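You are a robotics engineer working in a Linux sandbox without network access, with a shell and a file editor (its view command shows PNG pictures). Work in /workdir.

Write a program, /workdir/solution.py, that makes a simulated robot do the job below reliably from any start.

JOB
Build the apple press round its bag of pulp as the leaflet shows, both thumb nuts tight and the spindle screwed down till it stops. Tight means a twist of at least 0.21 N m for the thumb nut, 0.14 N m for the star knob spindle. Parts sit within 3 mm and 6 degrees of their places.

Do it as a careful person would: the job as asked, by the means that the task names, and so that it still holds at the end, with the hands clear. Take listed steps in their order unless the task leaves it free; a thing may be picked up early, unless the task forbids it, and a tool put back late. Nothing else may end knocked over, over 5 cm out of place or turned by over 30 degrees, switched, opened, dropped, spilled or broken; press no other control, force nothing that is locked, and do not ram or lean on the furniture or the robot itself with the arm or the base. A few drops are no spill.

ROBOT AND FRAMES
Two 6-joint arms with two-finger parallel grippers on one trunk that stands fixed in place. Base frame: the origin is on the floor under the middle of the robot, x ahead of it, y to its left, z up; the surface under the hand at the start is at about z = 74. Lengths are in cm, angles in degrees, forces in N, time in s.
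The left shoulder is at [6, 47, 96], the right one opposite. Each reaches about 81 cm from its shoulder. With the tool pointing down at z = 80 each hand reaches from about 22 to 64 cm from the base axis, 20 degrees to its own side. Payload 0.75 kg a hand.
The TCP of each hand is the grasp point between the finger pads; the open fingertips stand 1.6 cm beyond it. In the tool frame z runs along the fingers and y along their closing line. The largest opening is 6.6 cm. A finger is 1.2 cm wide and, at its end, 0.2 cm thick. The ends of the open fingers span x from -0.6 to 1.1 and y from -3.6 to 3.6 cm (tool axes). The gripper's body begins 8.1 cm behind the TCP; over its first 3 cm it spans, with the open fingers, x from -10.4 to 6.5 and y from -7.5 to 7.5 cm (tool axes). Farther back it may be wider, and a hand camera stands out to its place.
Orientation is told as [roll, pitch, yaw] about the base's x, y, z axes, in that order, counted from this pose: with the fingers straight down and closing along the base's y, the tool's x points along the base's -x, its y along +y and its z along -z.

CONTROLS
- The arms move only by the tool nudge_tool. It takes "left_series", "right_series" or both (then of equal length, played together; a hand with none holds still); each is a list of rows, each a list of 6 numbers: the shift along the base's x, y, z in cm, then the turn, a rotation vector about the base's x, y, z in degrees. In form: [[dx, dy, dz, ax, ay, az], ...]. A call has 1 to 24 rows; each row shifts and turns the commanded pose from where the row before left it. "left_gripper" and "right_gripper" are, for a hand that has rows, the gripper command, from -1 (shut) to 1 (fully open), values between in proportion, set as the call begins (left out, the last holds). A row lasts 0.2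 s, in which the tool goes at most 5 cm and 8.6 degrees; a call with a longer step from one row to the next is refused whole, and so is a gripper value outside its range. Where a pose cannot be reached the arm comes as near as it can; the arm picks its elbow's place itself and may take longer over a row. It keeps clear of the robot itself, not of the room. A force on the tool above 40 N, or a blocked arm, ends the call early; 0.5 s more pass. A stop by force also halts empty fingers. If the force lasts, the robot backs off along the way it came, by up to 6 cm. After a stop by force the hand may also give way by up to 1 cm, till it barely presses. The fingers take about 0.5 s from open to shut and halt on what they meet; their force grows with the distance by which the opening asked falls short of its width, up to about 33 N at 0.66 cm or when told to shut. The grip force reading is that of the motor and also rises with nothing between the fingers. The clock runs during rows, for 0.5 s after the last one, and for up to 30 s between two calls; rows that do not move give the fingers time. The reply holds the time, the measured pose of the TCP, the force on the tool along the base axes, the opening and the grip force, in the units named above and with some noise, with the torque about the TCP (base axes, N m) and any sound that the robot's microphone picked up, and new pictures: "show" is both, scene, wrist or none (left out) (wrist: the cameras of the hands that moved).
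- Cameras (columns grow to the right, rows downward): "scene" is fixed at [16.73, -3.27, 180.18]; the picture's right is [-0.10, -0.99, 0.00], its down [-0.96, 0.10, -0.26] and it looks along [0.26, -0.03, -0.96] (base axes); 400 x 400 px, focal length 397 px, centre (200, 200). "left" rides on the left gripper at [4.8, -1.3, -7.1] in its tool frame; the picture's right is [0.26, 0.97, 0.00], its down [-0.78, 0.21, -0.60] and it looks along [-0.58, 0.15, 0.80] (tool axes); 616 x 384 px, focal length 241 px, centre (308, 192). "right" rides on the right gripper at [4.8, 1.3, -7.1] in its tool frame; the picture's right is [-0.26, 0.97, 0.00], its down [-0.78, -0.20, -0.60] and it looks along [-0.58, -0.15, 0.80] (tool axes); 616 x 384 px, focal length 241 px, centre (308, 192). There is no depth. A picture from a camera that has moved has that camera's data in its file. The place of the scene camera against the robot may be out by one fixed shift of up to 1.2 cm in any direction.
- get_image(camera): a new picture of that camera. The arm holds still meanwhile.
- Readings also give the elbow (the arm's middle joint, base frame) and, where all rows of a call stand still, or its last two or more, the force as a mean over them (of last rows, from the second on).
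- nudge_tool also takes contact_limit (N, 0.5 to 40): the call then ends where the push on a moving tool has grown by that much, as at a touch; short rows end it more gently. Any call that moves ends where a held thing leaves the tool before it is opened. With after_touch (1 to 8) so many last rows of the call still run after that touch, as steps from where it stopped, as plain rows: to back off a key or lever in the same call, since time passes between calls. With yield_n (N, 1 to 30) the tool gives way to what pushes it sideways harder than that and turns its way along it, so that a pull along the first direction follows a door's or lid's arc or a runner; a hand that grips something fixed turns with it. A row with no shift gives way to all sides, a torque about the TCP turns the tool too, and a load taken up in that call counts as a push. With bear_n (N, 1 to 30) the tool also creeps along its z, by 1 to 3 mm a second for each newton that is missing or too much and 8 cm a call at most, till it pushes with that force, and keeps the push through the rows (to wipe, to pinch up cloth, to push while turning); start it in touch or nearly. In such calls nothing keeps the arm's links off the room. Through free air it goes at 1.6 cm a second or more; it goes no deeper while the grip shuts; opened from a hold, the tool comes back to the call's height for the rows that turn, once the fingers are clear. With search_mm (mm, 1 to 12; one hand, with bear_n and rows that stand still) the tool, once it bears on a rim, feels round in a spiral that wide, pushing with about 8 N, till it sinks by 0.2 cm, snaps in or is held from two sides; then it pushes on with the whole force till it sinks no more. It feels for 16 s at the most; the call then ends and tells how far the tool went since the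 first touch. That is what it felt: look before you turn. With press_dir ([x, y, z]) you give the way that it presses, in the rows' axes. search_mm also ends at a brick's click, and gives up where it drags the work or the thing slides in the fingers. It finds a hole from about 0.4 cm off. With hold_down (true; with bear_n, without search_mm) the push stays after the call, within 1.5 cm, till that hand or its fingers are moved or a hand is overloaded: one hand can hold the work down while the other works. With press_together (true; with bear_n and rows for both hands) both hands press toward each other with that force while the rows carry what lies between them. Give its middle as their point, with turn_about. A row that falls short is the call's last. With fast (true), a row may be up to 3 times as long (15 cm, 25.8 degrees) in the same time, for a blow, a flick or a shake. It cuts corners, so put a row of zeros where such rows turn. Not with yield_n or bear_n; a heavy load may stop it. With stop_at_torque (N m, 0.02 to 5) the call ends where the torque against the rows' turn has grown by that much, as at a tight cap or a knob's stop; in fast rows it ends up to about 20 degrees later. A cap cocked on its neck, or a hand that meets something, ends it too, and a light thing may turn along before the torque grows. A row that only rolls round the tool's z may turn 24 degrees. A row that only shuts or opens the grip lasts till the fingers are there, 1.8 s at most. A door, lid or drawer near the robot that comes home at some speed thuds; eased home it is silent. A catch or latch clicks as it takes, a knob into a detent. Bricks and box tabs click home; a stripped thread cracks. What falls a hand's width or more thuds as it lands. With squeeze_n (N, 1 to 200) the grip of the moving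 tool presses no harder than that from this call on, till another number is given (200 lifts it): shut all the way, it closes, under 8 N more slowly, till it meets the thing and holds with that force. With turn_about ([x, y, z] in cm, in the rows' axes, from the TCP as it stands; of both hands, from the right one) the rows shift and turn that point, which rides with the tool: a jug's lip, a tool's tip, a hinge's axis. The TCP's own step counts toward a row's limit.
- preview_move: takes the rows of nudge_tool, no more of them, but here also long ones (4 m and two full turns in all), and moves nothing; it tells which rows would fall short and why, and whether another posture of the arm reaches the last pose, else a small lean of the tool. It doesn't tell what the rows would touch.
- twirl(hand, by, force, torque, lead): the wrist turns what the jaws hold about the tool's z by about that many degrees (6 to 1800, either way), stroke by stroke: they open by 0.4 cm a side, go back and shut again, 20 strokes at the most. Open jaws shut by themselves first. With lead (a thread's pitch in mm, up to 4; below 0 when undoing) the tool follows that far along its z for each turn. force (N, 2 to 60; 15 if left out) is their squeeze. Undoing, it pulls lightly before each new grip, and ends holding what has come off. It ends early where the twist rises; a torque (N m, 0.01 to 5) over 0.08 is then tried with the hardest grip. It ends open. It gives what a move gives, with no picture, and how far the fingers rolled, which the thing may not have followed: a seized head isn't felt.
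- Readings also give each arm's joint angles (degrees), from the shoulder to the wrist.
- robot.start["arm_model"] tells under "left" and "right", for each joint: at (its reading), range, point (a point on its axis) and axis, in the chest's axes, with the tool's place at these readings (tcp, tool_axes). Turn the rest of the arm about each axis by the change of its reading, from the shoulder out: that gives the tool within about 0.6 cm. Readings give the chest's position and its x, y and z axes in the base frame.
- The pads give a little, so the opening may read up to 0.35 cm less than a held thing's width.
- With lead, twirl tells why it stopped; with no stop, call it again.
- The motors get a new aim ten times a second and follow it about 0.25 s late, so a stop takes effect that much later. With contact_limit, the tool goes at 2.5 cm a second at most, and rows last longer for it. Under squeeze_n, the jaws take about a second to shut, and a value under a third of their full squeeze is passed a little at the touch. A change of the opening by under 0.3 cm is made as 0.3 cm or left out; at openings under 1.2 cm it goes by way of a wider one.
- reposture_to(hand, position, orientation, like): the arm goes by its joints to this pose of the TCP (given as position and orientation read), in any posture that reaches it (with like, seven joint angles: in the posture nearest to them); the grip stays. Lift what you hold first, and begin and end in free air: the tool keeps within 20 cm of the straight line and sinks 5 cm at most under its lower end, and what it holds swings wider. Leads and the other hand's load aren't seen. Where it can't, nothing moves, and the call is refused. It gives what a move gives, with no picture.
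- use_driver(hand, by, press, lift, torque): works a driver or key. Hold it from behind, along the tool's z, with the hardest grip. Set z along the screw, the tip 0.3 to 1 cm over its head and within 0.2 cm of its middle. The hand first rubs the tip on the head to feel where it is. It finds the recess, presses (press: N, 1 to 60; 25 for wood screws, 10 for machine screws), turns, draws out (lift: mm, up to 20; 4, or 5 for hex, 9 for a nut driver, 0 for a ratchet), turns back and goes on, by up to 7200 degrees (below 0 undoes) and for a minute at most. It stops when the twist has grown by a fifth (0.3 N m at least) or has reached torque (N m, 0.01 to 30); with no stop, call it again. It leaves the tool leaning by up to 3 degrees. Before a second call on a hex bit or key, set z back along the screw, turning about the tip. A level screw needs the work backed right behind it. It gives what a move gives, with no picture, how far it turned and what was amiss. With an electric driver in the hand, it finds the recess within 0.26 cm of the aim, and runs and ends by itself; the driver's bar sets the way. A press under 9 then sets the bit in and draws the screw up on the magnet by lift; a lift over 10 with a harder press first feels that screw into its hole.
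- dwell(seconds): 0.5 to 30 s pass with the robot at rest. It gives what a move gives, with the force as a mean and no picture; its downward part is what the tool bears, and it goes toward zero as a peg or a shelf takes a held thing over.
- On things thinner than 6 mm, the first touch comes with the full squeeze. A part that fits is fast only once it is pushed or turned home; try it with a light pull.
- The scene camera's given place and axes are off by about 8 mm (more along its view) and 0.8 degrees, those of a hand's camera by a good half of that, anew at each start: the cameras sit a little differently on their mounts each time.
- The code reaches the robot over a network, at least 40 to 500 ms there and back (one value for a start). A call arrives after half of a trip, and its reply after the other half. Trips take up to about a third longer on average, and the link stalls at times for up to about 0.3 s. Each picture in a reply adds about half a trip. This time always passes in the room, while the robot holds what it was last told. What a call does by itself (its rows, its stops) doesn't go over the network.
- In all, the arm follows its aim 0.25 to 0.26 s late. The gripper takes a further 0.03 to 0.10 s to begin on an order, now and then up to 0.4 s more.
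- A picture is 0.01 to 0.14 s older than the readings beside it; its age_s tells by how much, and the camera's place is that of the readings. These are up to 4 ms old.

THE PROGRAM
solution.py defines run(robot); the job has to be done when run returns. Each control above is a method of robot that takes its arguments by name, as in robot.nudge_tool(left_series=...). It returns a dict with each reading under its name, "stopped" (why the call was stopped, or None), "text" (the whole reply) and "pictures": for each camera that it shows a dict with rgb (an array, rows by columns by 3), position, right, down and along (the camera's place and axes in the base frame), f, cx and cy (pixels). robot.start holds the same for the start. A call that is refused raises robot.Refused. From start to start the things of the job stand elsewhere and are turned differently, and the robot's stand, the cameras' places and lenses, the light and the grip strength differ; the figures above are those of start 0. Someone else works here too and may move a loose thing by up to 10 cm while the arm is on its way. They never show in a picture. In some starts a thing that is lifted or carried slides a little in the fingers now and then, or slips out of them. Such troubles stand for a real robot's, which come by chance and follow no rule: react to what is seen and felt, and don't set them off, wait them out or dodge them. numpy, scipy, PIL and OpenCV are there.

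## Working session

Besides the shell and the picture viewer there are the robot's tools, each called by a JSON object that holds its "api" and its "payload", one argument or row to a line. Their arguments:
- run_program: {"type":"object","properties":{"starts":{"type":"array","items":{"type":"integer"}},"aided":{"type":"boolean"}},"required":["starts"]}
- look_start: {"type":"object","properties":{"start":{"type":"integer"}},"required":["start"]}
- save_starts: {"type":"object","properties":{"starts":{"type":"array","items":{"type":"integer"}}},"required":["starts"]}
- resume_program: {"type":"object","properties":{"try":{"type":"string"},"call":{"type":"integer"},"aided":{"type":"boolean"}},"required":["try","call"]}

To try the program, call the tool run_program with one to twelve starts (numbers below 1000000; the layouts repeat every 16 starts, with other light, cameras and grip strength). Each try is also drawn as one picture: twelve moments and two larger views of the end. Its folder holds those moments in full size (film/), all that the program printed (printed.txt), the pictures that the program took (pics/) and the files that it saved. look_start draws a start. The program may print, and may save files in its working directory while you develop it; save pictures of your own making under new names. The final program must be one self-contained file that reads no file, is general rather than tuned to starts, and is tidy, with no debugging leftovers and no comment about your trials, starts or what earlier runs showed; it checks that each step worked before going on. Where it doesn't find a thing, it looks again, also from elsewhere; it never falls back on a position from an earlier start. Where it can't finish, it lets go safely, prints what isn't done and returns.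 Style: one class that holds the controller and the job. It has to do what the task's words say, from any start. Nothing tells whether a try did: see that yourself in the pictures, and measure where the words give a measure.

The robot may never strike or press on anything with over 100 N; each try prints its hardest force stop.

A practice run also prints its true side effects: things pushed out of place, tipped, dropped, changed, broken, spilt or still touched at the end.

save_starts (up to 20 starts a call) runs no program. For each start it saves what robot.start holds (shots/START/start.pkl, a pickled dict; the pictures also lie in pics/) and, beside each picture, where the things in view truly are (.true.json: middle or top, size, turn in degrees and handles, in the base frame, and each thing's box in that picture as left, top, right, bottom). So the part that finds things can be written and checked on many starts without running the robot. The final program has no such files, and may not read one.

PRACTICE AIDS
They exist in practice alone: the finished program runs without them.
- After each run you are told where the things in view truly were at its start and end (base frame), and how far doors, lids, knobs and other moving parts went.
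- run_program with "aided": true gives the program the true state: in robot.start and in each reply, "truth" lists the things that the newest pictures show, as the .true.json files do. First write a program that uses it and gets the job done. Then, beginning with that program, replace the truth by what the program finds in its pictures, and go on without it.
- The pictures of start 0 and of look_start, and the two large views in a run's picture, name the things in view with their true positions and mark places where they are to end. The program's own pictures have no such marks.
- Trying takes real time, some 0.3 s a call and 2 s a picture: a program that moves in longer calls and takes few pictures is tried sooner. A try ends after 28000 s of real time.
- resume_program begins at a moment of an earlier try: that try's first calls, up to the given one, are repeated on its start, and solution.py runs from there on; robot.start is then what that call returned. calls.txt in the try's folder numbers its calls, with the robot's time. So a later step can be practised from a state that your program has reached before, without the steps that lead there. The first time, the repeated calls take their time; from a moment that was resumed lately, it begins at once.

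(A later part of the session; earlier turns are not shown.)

```bash
cd /workdir && ls && wc -l src/*.py && cat src/a_geom.py src/b_vision.py
```

```text
__pycache__
ba.py
build.sh
cal2.pkl
cal3.pkl
cal5.pkl
cal5.py
cal6.py
close.pkl
crop.py
data.py
dev.py
devrun.py
eng.py
exp1.py
kin.py
lg
mont.py
old
pics
plot.py
press.py
rr.py
runs
shapefit.py
shots
show.py
solution.py
src
start0
sv.py
t1.py
t10.py
t11.py
t12.py
t13.py
t14.py
t15.py
t16.py
t2.py
t3.py
t4.py
t5.py
t6.py
t7.py
t8.py
t9.py
v
v0.pkl
viz.py
  284 src/a_geom.py
  153 src/b_vision.py
   92 src/c_arm.py
  141 src/d_kit.py
  401 src/e_ctl.py
  147 src/f_find.py
  142 src/g_fine.py
  190 src/h_hand.py
   22 src/j_job.py
 1572 total
"""Builds the apple press round its bag of pulp.

Lengths are in cm and angles in degrees. Poses are 4 x 4 matrices in the press frame: its origin
is on the table top under the middle of the press, z is up and the spout points along -x.
"""
from itertools import islice
from types import SimpleNamespace as Rec

import cv2
import numpy as np
from scipy.spatial.distance import cdist
from scipy.spatial.transform import Rotation

X, Y, Z = 0, 1, 2
EYE = np.eye(4)
inv, norm = np.linalg.inv, np.linalg.norm


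# ---------------------------------------------------------------- rigid motions

def spin(axis, degrees):
    angle, i, j = np.radians(degrees), (axis + 1) % 3, (axis + 2) % 3
    pose = np.zeros(np.shape(angle) + (4, 4)) + EYE
    pose[..., i, i] = pose[..., j, j] = np.cos(angle)
    pose[..., j, i], pose[..., i, j] = np.sin(angle), -np.sin(angle)
    return pose


def shift(x=0.0, y=0.0, z=0.0):
    pose = np.zeros(np.broadcast(x, y, z).shape + (4, 4)) + EYE
    pose[..., 0, 3], pose[..., 1, 3], pose[..., 2, 3] = x, y, z
    return pose


def motion(six):
    """The pose with this shift and rotation vector."""
    six = np.array(six, float)
    pose = shift(six[..., 0], six[..., 1], six[..., 2])
    pose[..., :3, :3] = Rotation.from_rotvec(six[..., 3:], degrees=True).as_matrix()
    return pose


def six_of(pose):
    turn = Rotation.from_matrix(pose[..., :3, :3]).as_rotvec(degrees=True)
    return np.concatenate([pose[..., :3, 3], turn], -1)


def step_between(start, end):
    """Shift and rotation vector from one pose to another, along the outer axes."""
    turn = six_of(end @ inv(start))[..., 3:]
    return np.concatenate([end[..., :3, 3] - start[..., :3, 3], turn], -1)


def stepped(pose, six):
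    """The pose shifted, and turned about its own origin, along the outer axes."""
    out = motion(six) @ pose
    out[..., :3, 3] = pose[..., :3, 3] + np.asarray(six)[..., :3]
    return out


def moved(pose, points):
    return points @ pose[..., :3, :3].swapaxes(-1, -2) + pose[..., None, :3, 3]


def grid(*axes):
    return np.stack(np.meshgrid(*axes, indexing="ij"), -1).reshape(-1, len(axes)).astype(float)


def span(half, step):
    """Evenly spaced values from -half to half, zero among them."""
    count = int(round(half / step))
    return np.arange(-count, count + 1) * step


def unit(vectors):
    return vectors / (norm(vectors, axis=-1, keepdims=True) + 1e-12)


def angle_between(a, b):
    return np.degrees(np.arccos(np.clip((unit(a) * unit(b)).sum(-1), -1, 1)))


def pointing(heading, tilt):
    """Tool orientation: the fingers lean from straight down toward `heading`, camera below."""
    return spin(Z, heading) @ spin(Y, 180.0 - np.asarray(tilt))


# ---------------------------------------------------------------- solids
# A shape is a list of solids. The same solids give the edges that the cameras look for, hide
# what lies behind them and keep the arms clear.

def along(a, b, step):
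    """Points on the line from a to b, and its direction at each."""
    a, b = np.array(a, float), np.array(b, float)
    count = max(1, int(norm(b - a) / step))
    part = (np.arange(count)[:, None] + 0.5) / count
    return np.hstack([a + (b - a) * part, np.tile(unit(b - a), (count, 1))])


def ring(radius, z, step):
    count = max(10, int(2 * np.pi * radius / step))
    angle = 2 * np.pi * (np.arange(count) + 0.5) / count
    cos, sin = np.cos(angle), np.sin(angle)
    return np.c_[radius * cos, radius * sin, z + 0 * cos, -sin, cos, 0 * cos]


def wires(lines, step=0.5):
    """Edges without a body."""
    edges = np.vstack([along(a, b, step) for a, b in lines])
    return Rec(kind="wires", pose=EYE, edges=edges)


def rim(radius, z, y=0.0, step=0.4):
    """A round edge without a body."""
    return Rec(kind="wires", pose=shift(y=y), edges=ring(radius, z, step))


def slab(z0, low, z1, high=None, step=0.5):
    """A box or wedge with the sections (x0, x1, y0, y1) at z0 and z1. Step 0: no edges."""
    low = np.array(low, float)
    high = low if high is None else np.array(high, float)
    corners = np.array([[s[i], s[j], z] for s, z in ((low, z0), (high, z1))
                        for i, j in ((0, 2), (1, 2), (1, 3), (0, 3))])
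    planes = np.zeros((6, 4))
    for k, lean in enumerate((high - low) / (z1 - z0)):
        planes[k, [k // 2, 2, 3]] = np.array([1, -lean, lean * z0 - low[k]]) / np.hypot(1, lean)
    planes[4:, 2:] = [[1, -z0], [1, -z1]]
    planes[::2] *= -1
    pairs = [pair for k in range(4) for pair in
             ((k, (k + 1) % 4), (k + 4, (k + 1) % 4 + 4), (k, k + 4))] if step else []
    edges = [along(corners[a], corners[b], step) for a, b in pairs]
    middle = corners.mean(0)
    return Rec(kind="slab", pose=EYE, planes=planes, corners=corners, middle=middle, step=step,
               size=norm(corners - middle, axis=1).max(),
               edges=np.vstack(edges + [np.zeros((0, 6))]))


def box(dx, dy, z0, z1, x=0.0, y=0.0, step=0.5):
    return slab(z0, (x - dx / 2, x + dx / 2, y - dy / 2, y + dy / 2), z1, step=step)


def drum(radius, z0, z1, bore=0.0, top=None, ends=(0, 1), step=0.4):
    """A cylinder, tube or cone about z; `ends` tells which of its rims show as edges."""
    radii = (radius, radius if top is None else top)
    rims = [ring(r, (z0, z1)[end], step) for end in ends if step for r in (radii[end], bore) if r]
    corners = grid(*[(-max(radii), max(radii))] * 2, (z0, z1))
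    return Rec(kind="drum", pose=EYE, radii=radii, bore=bore, z0=z0, z1=z1, corners=corners,
               middle=corners.mean(0), size=np.hypot(max(radii), (z1 - z0) / 2), step=step,
               smooth=False,
               edges=np.vstack(rims + [np.zeros((0, 6))]))


def lathe(profile, step=0.5):
    """A smooth body of revolution from (radius, z) pairs; only its contour shows as an edge."""
    shape = [drum(r0, z0, z1, top=r1, ends=(0,), step=step)
             for (r0, z0), (r1, z1) in zip(profile, profile[1:])]
    for solid in shape:
        solid.smooth = True
    return shape


def placed(shape, pose):
    return [Rec(**{**vars(solid), "pose": pose @ solid.pose}) for solid in shape]


def skin(shape, step):
    """Points all over the surface of a shape."""
    def spread(length):
        return np.linspace(0, 1, int(np.ceil(length / step)) + 1)

    out = []
    for solid in shape:
        if solid.kind == "slab":
            c = solid.corners
            u, v, w = grid(*[spread(max(norm(c[k] - c[0]), norm(c[6] - c[m])))
                             for k, m in ((1, 7), (3, 5), (4, 2))]).T[..., None]
            outer = ((u % 1 == 0) | (v % 1 == 0) | (w % 1 == 0))[:, 0]
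            low, high = [a + (b - a) * u + (d - a) * v for a, b, _, d in (c[:4], c[4:])]
            out.append(moved(solid.pose, (low + (high - low) * w)[outer]))
        elif solid.kind == "drum":
            for part in spread(solid.z1 - solid.z0):
                outer = np.interp(part, (0, 1), solid.radii)
                inner = solid.bore if part % 1 == 0 else outer
                for radius in inner + (outer - inner) * spread(outer - inner):
                    points = ring(radius, solid.z0 + part * (solid.z1 - solid.z0), step)[:, :3]
                    out.append(moved(solid.pose, points))
    return np.vstack(out)


def distance(shape, points, cap):
    """How far each point is from the shape (negative inside), up to `cap`."""
    out = np.full(len(points), float(cap))
    low, high = points.min(0) - cap, points.max(0) + cap
    columns = points.T.copy()
    for solid in shape:
        if solid.kind == "wires":
            continue
        corners = moved(solid.pose, solid.corners)
        first, last = corners.min(0), corners.max(0)
        if (first > high).any() or (last < low).any():
            continue
        near = np.flatnonzero((columns[Z] < last[Z] + cap) & (abs(
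            columns[Y] - (first[Y] + last[Y]) / 2) < (last[Y] - first[Y]) / 2 + cap))
        near = near[(columns[X, near] > first[X] - cap) & (columns[X, near] < last[X] + cap)]
        if not len(near):
            continue
        local = (points[near] - solid.pose[:3, 3]) @ solid.pose[:3, :3]
        if solid.kind == "slab":
            over = solid.planes[:, :3] @ local.T + solid.planes[:, 3:]
            over = np.maximum(over[::2], over[1::2])
        else:
            radial, z = np.hypot(local[:, 0], local[:, 1]), local[:, 2]
            side = radial - np.interp(z, (solid.z0, solid.z1), solid.radii)
            side = np.maximum(side, solid.bore - radial) if solid.bore else side
            over = np.array([side, np.maximum(solid.z0 - z, z - solid.z1)])
        gap = norm(np.maximum(over, 0), axis=0) + np.minimum(over.max(0), 0)
        out[near] = np.minimum(out[near], gap)
    return out


def hidden(shape, eye, points, shrink=0.04):
    """Which points the shape hides from the eye."""
    out = np.zeros(len(points), bool)
    solids = [solid for solid in shape if solid.kind != "wires"]
    if not solids or not len(points):
        return out
    rays = points - eye
    middles = np.array([s.pose[:3, :3] @ s.middle + s.pose[:3, 3] for s in solids]) - eye
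    sizes = np.array([s.size for s in solids])[:, None]
    ahead = middles @ unit(rays).T
    close = ((middles ** 2).sum(1)[:, None] - ahead ** 2 < sizes ** 2) & (
        ahead - sizes < norm(rays, axis=1))
    for k in np.flatnonzero(close.any(1)):
        solid, which = solids[k], np.flatnonzero(close[k] & ~out)
        start = (eye - solid.pose[:3, 3]) @ solid.pose[:3, :3]
        out[which] = crosses(solid, start, rays[which] @ solid.pose[:3, :3], shrink)
    return out


def crosses(solid, start, rays, shrink):
    """Whether the stretches from `start` to `start + rays` pass through the solid."""
    with np.errstate(all="ignore"):
        if solid.kind == "slab":
            rate = solid.planes[:, :3] @ rays.T
            at = -(solid.planes[:, :3] @ start + solid.planes[:, 3] + shrink)[:, None] / rate
            return np.where(rate < 0, at, 0).max(0) < np.where(rate >= 0, at, 1).min(0).clip(None, 1)

        def within(radius):
            a, b = (rays[:, :2] ** 2).sum(1), rays[:, :2] @ start[:2]
            root = np.sqrt(b * b - a * (start[:2] @ start[:2] - radius ** 2))
            return (-b - root) / a, (-b + root) / a

        caps = (np.array([[solid.z0 + shrink], [solid.z1 - shrink]]) - start[2]) / rays[:, 2]
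        enter, leave = within(min(solid.radii) - shrink)
        enter = np.maximum(enter, caps.min(0)).clip(0, None)
        leave = np.minimum(leave, caps.max(0)).clip(None, 1)
        if not solid.bore:
            return enter < leave
        first, last = within(solid.bore + shrink)
        return (enter < leave) & ~((first < enter) & (leave < last))


def outline(shape, eye):
    """Points and directions of all edges of a shape, with the flanks of round solids."""
    out, faced = [], None
    for solid in shape:
        edges = [solid.edges]
        if solid.kind == "drum" and solid.step:
            x, y, z = (eye - solid.pose[:3, 3]) @ solid.pose[:3, :3]
            (r0, r1), z0, z1 = solid.radii, solid.z0, solid.z1
            level = r0 + (r1 - r0) * (z - z0) / (z1 - z0)
            if solid.smooth:
                facing = solid.edges[:, :2] @ (x, y) / r0
                below = np.full(len(facing), z < z0) if faced is None else facing > faced
                edges, faced = [solid.edges[below != (facing > level)]], level
            cos = level / (np.hypot(x, y) + 1e-9)
            for side in (-1, 1) if abs(cos) < 1 else ():
                angle = np.arctan2(y, x) + side * np.arccos(cos)
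                u, v = np.cos(angle), np.sin(angle)
                edges.append(along((r0 * u, r0 * v, z0), (r1 * u, r1 * v, z1), solid.step))
        edges = np.vstack(edges)
        out.append(np.hstack([moved(solid.pose, edges[:, :3]), edges[:, 3:] @ solid.pose[:3, :3].T]))
    return np.vstack(out)


# ---------------------------------------------------------------- pictures

def view_of(picture):
    """A picture with its camera's pose (as read, in the base frame)."""
    pose = shift(*picture["position"])
    u, _, v = np.linalg.svd(np.c_[picture["right"], picture["down"], picture["along"]])
    pose[:3, :3] = u @ v
    rgb = np.asarray(picture["rgb"]).astype(np.float32)
    return Rec(rgb=rgb, tone=16 * np.sqrt(cv2.GaussianBlur(rgb, (0, 0), 0.6) + 4), pose=pose,
               f=picture["f"], centre=np.array([picture["cx"], picture["cy"]]) - 0.5,
               robot=[], maps={})


def project(view, points):
    local = (points - view.pose[:3, 3]) @ view.pose[:3, :3]
    return local[..., :2] / local[..., 2:].clip(1e-3, None) * view.f + view.centre


def in_frame(view, pixels, margin=3):
    size = np.array(view.rgb.shape[1::-1])
    return ((pixels > margin) & (pixels < size - 1 - margin)).all(-1)


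def sample(image, pixels):
    """The image's values at a 2-D array of pixel places."""
    return cv2.remap(image, pixels.astype(np.float32), None, cv2.INTER_LINEAR,
                     borderMode=cv2.BORDER_REPLICATE)


def tint_at(view, points):
    """Brightness, red over green and green over blue, as logarithms, at a 2-D array of points."""
    return np.log(sample(view.rgb, project(view, points)) + 8) @ [[1 / 3, 1, 0], [1 / 3, -1, 1], [1 / 3, 0, -1]]


def likeness(kind, tints, ground):
    """How likely these tints show this sort of part and not the ground, in light or in shade."""
    own = np.exp(-0.5 * (((tints - kind.tint[0]) / kind.tint[1]) ** 2).sum(-1))
    bare = np.exp(-0.5 * (((tints - ground + (0.1, 0, 0)) / (0.22, 0.05, 0.06)) ** 2).sum(-1))
    return own / (own + 3 * bare + 0.1)


def in_sight(view, points, others):
    """Which points the view shows, clear of the other things and of the robot."""
    eye = view.pose[:3, 3]
    seen = in_frame(view, project(view, points))
    seen[seen] = ~hidden(view.robot, eye, points[seen], -0.06)
    seen[seen] = ~hidden(others, eye, points[seen])
    return seen


def seen_edges(view, shape, others):
    edges = outline(shape, view.pose[:3, 3])
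    edges = edges[in_sight(view, edges[:, :3], shape + others)]
    return edges[angle_between(edges[:, 3:], edges[:, :3] - view.pose[:3, 3]) % 172 > 8]


def edge_normals(view, edges):
    pixels = project(view, edges[:, :3])
    tangent = unit(project(view, edges[:, :3] + 0.01 * edges[:, 3:]) - pixels)
    return pixels, tangent[:, ::-1] * (-1, 1)


def nearest_edge(view, pixels, normals, reach):
    """Offset (px) along each normal to the likeliest edge in the picture, and its contrast."""
    offsets = span(2.5 * reach + 1.5, 0.5)
    line = pixels[:, None] + offsets[:, None] * normals[:, None]
    aside = 1.2 * normals[:, None, ::-1] * (1, -1)
    colour = sum(sample(view.tone, line + k * aside) for k in (-1, 0, 1)) / 3
    slope = norm(colour[:, 2:] - colour[:, :-2], axis=2)
    before, here, after = slope[:, :-2], slope[:, 1:-1], slope[:, 2:]
    offsets = offsets[2:-2] + 0.25 * (before - after) / np.minimum(before - 2 * here + after, -1e-6)
    contrast = np.where((here > before) & (here >= after) & (here > 3), here, 0)
    offsets = np.where(contrast > 0, offsets, 0)
    best = (np.sqrt(contrast) * np.exp(-0.35 * (offsets / reach) ** 2)).argmax(1)
    return offsets[np.arange(len(best)), best], contrast[np.arange(len(best)), best]


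def align(shape, frame, views, others, doubt, reaches=(3, 2, 1.5, 1, 1)):
    """The small motion that lays the shape's edges on those in the views.

    `doubt` is how far the shape may be off, along and about the axes of `frame`. The result
    also tells the share of edges that were met and how firmly the pictures fix the motion.
    """
    prior = np.diag(1.0 / np.square(doubt))
    six, start, sets = np.zeros(6), EYE, []
    for k, reach in enumerate([*reaches, reaches[-1]]):
        now = frame @ motion(six)
        if k in (0, len(reaches) - 2):
            start = now
            sets = [seen_edges(v, placed(shape, now @ inv(frame)), others) for v in views]
        carry = now @ inv(start)
        firmness, pull, met = np.zeros((6, 6)), np.zeros(6), [np.zeros(0)]
        for view, edges in zip(views, sets):
            if not len(edges):
                continue
            edges = np.hstack([moved(carry, edges[:, :3]), edges[:, 3:] @ carry[:3, :3].T])
            pixels, normals = edge_normals(view, edges)
            offset, contrast = nearest_edge(view, pixels, normals, reach)
            depth = (edges[:, :3] - view.pose[:3, 3]) @ view.pose[:3, 2]
            inward = -(normals * (pixels - view.centre)).sum(1)
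            rate = np.c_[view.f * normals, inward] / depth[:, None] @ view.pose[:3, :3].T
            lever = np.cross(edges[:, :3] - now[:3, 3], rate) * np.pi / 180
            rows = np.hstack([rate @ now[:3, :3], lever @ now[:3, :3]])
            weight = np.clip(contrast / 15, 0, 1) / (1 + (offset / (0.6 * reach)) ** 2) / reach
            firmness += rows.T @ (rows * weight[:, None])
            pull += rows.T @ (weight * offset)
            met.append(np.clip(contrast / 8, 0, 1) * np.exp(-0.5 * (offset / 0.8) ** 2))
        if k < len(reaches):
            six = six_of(motion(six) @ motion(np.linalg.solve(firmness + prior, pull - prior @ six)))
    met = np.concatenate(met)
    return Rec(change=now @ inv(frame), six=six, firmness=firmness, count=len(met),
               share=met.sum() / (len(met) + 5))


def edge_maps(view, blur):
    """How strong an edge runs near each pixel, for eight directions of its normal."""
    if blur not in view.maps:
        smooth = cv2.GaussianBlur(view.tone, (0, 0), 0.7)
        dx, dy = [cv2.Sobel(smooth, -1, *order, scale=1 / 8) for order in ((1, 0), (0, 1))]
        xx, xy, yy = (dx * dx).sum(2), (dx * dy).sum(2), (dy * dy).sum(2)
        lead, strength = np.arctan2(2 * xy, xx - yy), np.sqrt(xx + yy)
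        strength = np.clip((strength - 2) / 8, 0, 1)
        maps = []
        for k in range(8):
            one = strength * np.clip(np.cos(lead - k * np.pi / 4), 0, 1) ** 4
            one = cv2.GaussianBlur(one.astype(np.float32), (0, 0), blur)
            maps.append(np.pad(one - cv2.blur(one, (12 * blur + 1,) * 2), 1))
        view.maps[blur] = np.array(maps, np.float16)
    return view.maps[blur]


def search(shape, poses, shifts, views, others, blur=1, keep=3, most=150):
    """The best few of these poses, each tried with all these shifts, by the edges in the views."""
    found = []
    for pose in poses:
        score, count = np.zeros(len(shifts)), 20
        for view in views:
            edges = seen_edges(view, placed(shape, pose), others)
            edges = edges[::len(edges) // most + 1]
            normals = edge_normals(view, edges)[1]
            way = np.round(np.arctan2(normals[:, 1], normals[:, 0]) * 8 / np.pi).astype(int) % 8
            maps = edge_maps(view, blur)
            pixels = project(view, edges[:, :3] + shifts[:, None]) + 1.5
            column, row = [pixels[..., k].clip(0, maps.shape[2 - k] - 1).astype(int) for k in (0, 1)]
            score += maps[way, row, column].sum(1, dtype=float)
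            count += len(edges)
        for _ in range(2):
            best = score.argmax()
            found.append((score[best] / count, shift(*shifts[best]) @ pose))
            score[norm(shifts - shifts[best], axis=1) < 0.6] = -np.inf
    return [pose for _, pose in sorted(found, key=lambda pair: -pair[0])[:keep]]
```

```bash
cd /workdir && cat src/c_arm.py src/d_kit.py
```

```text
# ---------------------------------------------------------------- the arms

SIDE = {"left": -1, "right": 1}
OTHER = {"left": "right", "right": "left"}
OPEN = 6.6
TIP = np.array([0.25, 0.0, 1.55])
JOINT_LOW = np.array([-40, -70, 24, -160, 12, -166])
JOINT_HIGH = np.array([110, 66, 160, 160, 120, 166])
FRICTION = np.array([0.23, 0.72, 0.45, 0.15, 0.12, 0.3])
FINGER_CORNERS = np.array([
    [-0.239, -0.018, 1.509], [0.743, 0.0, 1.552], [0.089, 0.193, -0.249], [1.741, 0.618, -3.797],
    [0.942, 0.579, -4.281], [-2.4, 0.588, -4.574], [1.659, 2.112, -2.962], [0.677, 0.196, 1.649],
    [-1.19, 0.534, -3.901]])
FINGER = [slab(-4.2, (-2.3, 1.85, 0.58, 2.6), 1.6, (-0.23, 0.75, 0.0, 0.2), step=0),
          slab(-8.0, (-2.5, 3.3, 0.5, 2.6), -5.0, step=0),
          slab(-5.0, (-2.55, 3.0, 0.6, 2.6), -3.9, (-2.2, 1.8, 0.6, 2.5), step=0)]
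PALM = [slab(-11.0, (-3.7, 3.3, -7.5, 7.5), -7.6, step=0),
        slab(-14.3, (-11.2, -3.7, -2.2, 2.2), -9.3, step=0),
        slab(-15.0, (-3.7, 2.5, -2.4, 2.4), -11.0, step=0)]
TRUNK = [slab(60, (-30, 18.8, -62, 62), 84.5, step=0)] + [
    box(13, 13, 84, 101, 6, 47 * side, step=0) for side in (-1, 1)]
LINK_RADIUS = 4.2


def shoulder(hand):
    return shift(6, -47 * SIDE[hand], 96)


def chain(hand, joints):
    """Poses of the elbow and the tool, from the shoulder, at these six joint readings."""
    q, side = np.moveaxis(np.asarray(joints, float), -1, 0), SIDE[hand]
    elbow = spin(Z, side * q[0]) @ spin(Y, q[1]) @ shift(6, 0, 30) @ spin(Y, q[2] - 90)
    wrist = elbow @ shift(30) @ spin(X, side * q[3]) @ spin(Y, q[4]) @ spin(X, side * q[5])
    return elbow, wrist @ shift(20) @ spin(Y, 90)


def unchain(hand, tool):
    """The joint readings for tool poses given from the shoulder; NaN where out of reach."""
    wrist, upper, bend = tool[..., :3, 3] - 20 * tool[..., :3, 2], np.hypot(30, 6), np.arctan2(6, 30)
    with np.errstate(invalid="ignore"):
        knee = np.arccos(((wrist ** 2).sum(-1) - upper ** 2 - 900) / (60 * upper))
    rise = np.arctan2(np.hypot(wrist[..., 0], wrist[..., 1]), wrist[..., 2])
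    q0, q1, q2 = np.degrees([np.arctan2(wrist[..., 1], wrist[..., 0]), rise - bend - np.arctan2(
        30 * np.sin(knee), upper + 30 * np.cos(knee)), knee + bend])
    w = spin(Y, 90 - q1 - q2) @ spin(Z, -q0) @ tool @ spin(Y, -90)
    q3, q4, q5 = np.degrees([np.arctan2(w[..., 1, 0], -w[..., 2, 0]),
                             np.arccos(w[..., 0, 0].clip(-1, 1)),
                             np.arctan2(w[..., 0, 1], w[..., 0, 2])])
    side = SIDE[hand]
    return np.stack([side * q0, q1, q2, side * q3, q4, side * q5], -1)


def slack(joints):
    """How many degrees the joints stay inside their working range (-99: out of reach)."""
    room = np.minimum(joints - JOINT_LOW, JOINT_HIGH - joints).min(-1)
    return np.nan_to_num(room, nan=-99.0)


def sag(joints):
    """Command minus reading, in the middle of each joint's friction band."""
    lean = np.radians(np.asarray(joints)[..., 1:2] + 10)
    return (-0.75 - 1.05 * np.sin(lean)) * np.eye(6)[1] + (0, 0, -0.35, 0, 0, 0)


def camera_mount(hand):
    side = SIDE[hand]
    return shift(4.8, 1.265 * side, -7.08) @ spin(Z, 14.8 * side) @ spin(Y, -36.64) @ spin(Z, 90)


def mirrored(shape, width):
    """Both fingers at this opening, from the shape of one."""
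    one = placed(shape, shift(y=width / 2))
    return one + placed(one, np.diag([1.0, -1, 1, 1]))


def finger_edges(width):
    pairs = (0, 1), (0, 5), (7, 6), (1, 3), (2, 4), (2, 8)
    return mirrored([wires([FINGER_CORNERS[list(pair)] for pair in pairs], 0.25)], width)


def camera_body(hand):
    return [box(2.3, 2.2, -9.6, -7.0, 5.45, 1.3 * SIDE[hand], step=0)]


def link(start, end):
    """A stretch of the arm between two points."""
    pose, way = shift(*start), unit(end - start)
    across = unit(np.cross(way, (0.3, 0.5, 0.8)))
    pose[:3, :3] = np.c_[across, np.cross(way, across), way]
    return placed([drum(LINK_RADIUS, -1.5, norm(end - start) + 1.5, step=0)], pose)


# ---------------------------------------------------------------- the kit

TABLE_HEIGHT = 74.0
BOARD_TOP = 0.85
WOOD = np.array([0.09, 0.32, 0.31])
BOARD = (-18.0, 14.0, -39.0, 39.0)
TABLE = (-22.0, 60.0, -80.0, 75.0)
POST_Y, POST_SHOULDER, ROD_TOP = 9.8, 11.68, 18.5
SOCKET_RIM, SOCKET_FLOOR = 4.7, 3.5
SOCKETS = [spin(Z, 90 + 36 * k) @ shift(5.3) for k in range(10)]
SOCKET_ORDER = (7, 8, 6, 9, 5, 0, 4, 1, 3, 2)
HOLDERS = [shift(x, y) for x in (8.5, 0, -8.5) for y in (34, 28.2, 22.4, 16.6) if x >= 0 or y > 25]
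HOLDER_RIM = 2.27
CUP = shift(1.9, -34.5)
CLEARINGS = [(-14, 5), (-14, -5), (-13, 14), (-11, -15), (-4, 19), (-10, -23), (2, -19), (-13.5, 26), (-10, -32)]
UPRIGHT = spin(Z, np.arange(0, 360, 10.0))


def holds(width, yaws, tilts, heights, depth, price=0.0, x=0.0, y=0.0):
    """Ways to hold a part: the fingertips reach `depth` beyond the point (x, y, height)."""
    yaw, tilt, height = grid(yaws, tilts, heights).T
    poses = shift(x, y, height) @ pointing(yaw, tilt) @ shift(-TIP[X], 0, depth - TIP[Z])
    return [Rec(pose=pose, width=width, price=price + (lean / 45) ** 2)
            for pose, lean in zip(poses, tilt)]


def kind(name, shape, turns, ways, lies, spot, tint, usual):
    """A sort of part.

    `turns` leave it looking the same. `lies` are the tilts, headings and heights that it may rest
    at. `spot` is the height and the radii of the patch that shows its `tint`: its colour against
    the board's, and the spread of that. `usual` is the share of its edges that pictures show.
    """
    points, rests = skin(shape, 0.45), []
    for tilt, headings, height in lies:
        pose = spin(Y, tilt) @ shift(z=-spot[0])
        rests += list(spin(Z, list(headings)) @ shift(z=height - moved(pose, points)[:, Z].min()) @ pose)
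    body = points[(abs(points[:, Z] - spot[0]) < spot[2] + 0.6) & (norm(points[:, :2], axis=1) >= spot[1])]
    return Rec(name=name, shape=shape, skin=points, turns=turns, holds=ways, rests=np.array(rests),
               middle=shift(z=points[:, Z].max() / 2), core=shift(z=spot[0]), radii=spot[1:],
               body=body[::len(body) // 200 + 1] * (0.9, 0.9, 1), tint=np.array(tint), usual=usual)


def either_way_up(turns, length):
    return np.vstack([turns, shift(z=length) @ spin(X, 180) @ turns])


STANDING = (0, [0], 0)
STAVE = kind(
    "stave", [box(0.98, 2.37, 0, 8.5, step=0.3)], either_way_up(UPRIGHT[::18], 8.5),
    holds(0.98, [90], span(60, 6), [7.5], 0.7) + holds(2.37, [0], span(78, 6), [7.5], 0.6, 0.3)
    + holds(2.37, [0], span(60, 6), [7.95], 0.4, 0.8)
    + holds(2.56, [-22.5, 22.5], span(54, 6), [7.5], 0.5, 1.5)
    + holds(2.56, [-22.5, 22.5], span(54, 6), [7.95], 0.4, 2.0),
    [(0, range(0, 180, 15), 0), (90, range(0, 180, 6), 0)], (4.25, 0, 2.5),
    [(0.4, 0.3, 0.28), (0.35, 0.06, 0.08)], 0.8)
HOOP = kind(
    "hoop", [drum(6.43, 1.4, 1.8, bore=4.66, ends=[1]), rim(6.48, 0), drum(6.48, 0, 1.7, bore=6.1, step=0)],
    UPRIGHT, holds(1.82, [0], span(36, 6), [1.2], 0.6, y=5.57) + holds(1.82, [0], span(36, 6), [1.2], 0.6, y=-5.57),
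    [STANDING], (0.9, 4.8, 6.4), [(0.3, 0.03, 0.0), (0.6, 0.05, 0.05)], 0.7)
BAG = kind(
    "bag", lathe([(3.7, 0), (4.2, 0.7), (4.2, 4.9), (3.3, 5.6), (1.0, 6.0)])
    + [drum(0.95, 6.0, 8.05, top=1.285, ends=[1])], UPRIGHT, holds(2.35, [0], span(66, 6), [7.2], 0.6),
    [STANDING, (11, range(0, 360, 90), 0), (90, range(0, 360, 20), 0)], (3.0, 0, 3.8),
    [(0.25, 0.15, 0.3), (0.35, 0.05, 0.08)], 0.66)
PLATE = kind(
    "plate", [drum(4.28, 0, 1.48), drum(1.99, 1.48, 3.87, ends=[1])], UPRIGHT,
    holds(4.0, [0], span(42, 6), [3.1], 0.7),
    [STANDING], (1.0, 2.5, 4.0), [(0.4, 0.26, 0.28), (0.3, 0.05, 0.07)], 0.73)
SLEEVE = kind(
    "sleeve", [drum(0.87, 0, 3.59, bore=0.42, step=0.25)], either_way_up(UPRIGHT, 3.59),
    holds(1.76, [0], span(78, 6), [2.3], 0.45),
    [STANDING, (90, range(0, 180, 12), 0)], (1.8, 0, 0.7), [(-0.85, 0.05, 0.0), (0.35, 0.08, 0.08)], 0.8)
BEAM = kind(
    "beam", [box(3.18, 22.58, 0, 1.58)] + [
        rim(r, 1.58, y, 0.25) for y, r in ((-POST_Y, 0.43), (0, 0.62), (POST_Y, 0.43))],
    UPRIGHT[::18], holds(3.2, [90], span(42, 6), [0.9], 0.55),
    [(0, range(0, 180, 3), 0), (0, span(30, 3), 1.25)], (0.8, 0, 11), [(-0.05, 0.76, 0.05), (0.4, 0.2, 0.1)], 0.82)
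NUT = kind(
    "nut", [drum(1.455, 0.62, 1.7, bore=0.37, step=0.25), drum(0.79, 0, 0.62, ends=[0], step=0.25)],
    UPRIGHT, holds(2.9, [0], span(78, 6), [1.15], 0.5),
    [STANDING, (180, [0], 0)] + [(tilt, range(0, 360, 20), 0) for tilt in (25, 50, 70, 90)], (1.1, 0, 1.1),
    [(-0.25, 0.27, 0.9), (0.6, 0.15, 0.3)], 0.78)
SPINDLE = kind(
    "spindle", [drum(0.45, 0, 5.02, ends=[0], step=0.25), drum(1.06, 5.02, 5.92, ends=[0]), drum(2.2, 5.92, 7.38)],
    UPRIGHT, holds(4.9, [0], span(78, 6), [6.65], 0.6),
    [(180, [0], 0)] + [(tilt, range(0, 360, 8), 0) for tilt in (90, 75)], (6.5, 0, 1.4),
    [(-0.55, 0.05, 0.0), (0.4, 0.09, 0.09)], 0.62)
LEAFLET = [(0, -21, 0.3), (0, 21, 0.3), (14.2, 21, 26.4), (14.2, -21, 26.4)]


def on_board(points):
    return ((points[..., :2] > BOARD[::2]) & (points[..., :2] < BOARD[1::2])).all(-1)


def new_part(kind, pose=None):
    """A part; `sure` tells that its pose is beyond doubt."""
    return Rec(kind=kind, pose=pose, sure=False, looks=0)


def place(pose, entry=0.0, drops=(0.0,), within=0.45):
    """Where a part rests, how high above that it meets its seat, and from where it may be let go."""
    return Rec(pose=pose, entry=entry, rise=entry + 1.0, drops=np.array(drops), within=within)


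def socket_place(k):
    return place(SOCKETS[k] @ shift(z=SOCKET_FLOOR), SOCKET_RIM - SOCKET_FLOOR, (0, 0.4, 0.7))


def sits(part, where):
    """Whether a part is in this place."""
    turn = six_of(inv(where.pose @ part.kind.turns) @ part.pose)[:, 3:] * (1, 1, 0.4)
    return norm(((part.pose - where.pose) @ part.kind.middle)[:3, 3]) < where.within and norm(
        turn, axis=1).min() < 5.5


def fixtures():
    """The table, the parts board with its holders, and the base of the press."""
    x0, x1, y0, y1 = BOARD
    corners = [(x0, y0, BOARD_TOP), (x1, y0, BOARD_TOP), (x1, y1, BOARD_TOP), (x0, y1, BOARD_TOP)]
    shape = [slab(-4, TABLE, 0, step=0), slab(-1, BOARD, BOARD_TOP, step=0),
             wires(zip(corners, corners[1:] + corners[:1]), 1.5),
             box(14.4, 23.5, 0, 2.0, step=0), box(4, 2.2, 3.0, 4.4, x=-8, step=0),
             drum(7.47, 1.5, 3.3, step=0), drum(7.47, 3.3, 4.37, bore=7.15, step=0),
             rim(7.47, 4.37, step=0.7)]
    for side in (-1, 1):
        shape.append(wires([((-5.2, 11.77 * side, 2.0), (5.2, 11.77 * side, 2.0)),
                            ((7.2 * side, -9.7, 2.0), (7.2 * side, 9.7, 2.0))], 0.8))
        post = [drum(1.3, 2.0, 4.0, top=0.9, step=0), drum(0.885, 4.0, POST_SHOULDER, ends=[1]),
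                drum(0.378, POST_SHOULDER, ROD_TOP - 0.1, ends=[])]
        shape += placed(post, shift(y=POST_Y * side))
    for socket in SOCKETS:
        shape += placed([box(1.6, 3.0, 3.0, SOCKET_RIM, step=0)], socket)
    for holder in HOLDERS:
        shape += placed([box(1.72, 3.17, BOARD_TOP, HOLDER_RIM, step=0.8)], holder)
    shape += placed([drum(1.6, BOARD_TOP, 3.8, bore=0.7, ends=[1])], CUP)
    shape += [box(0.56, 0.56, BOARD_TOP, 2.1, -8.8, y, step=0) for y in (16.7, 22.5)]
    shape += [box(5.6, 1.4, BOARD_TOP, 2.1, 10.5, y, step=0) for y in (-19.5, -32.5)]
    cloths = [box(26, 28, 0, 10, 32, 57, step=0), box(24, 28, 0, 7, 34, -59, step=0)]
    return shape + cloths
```

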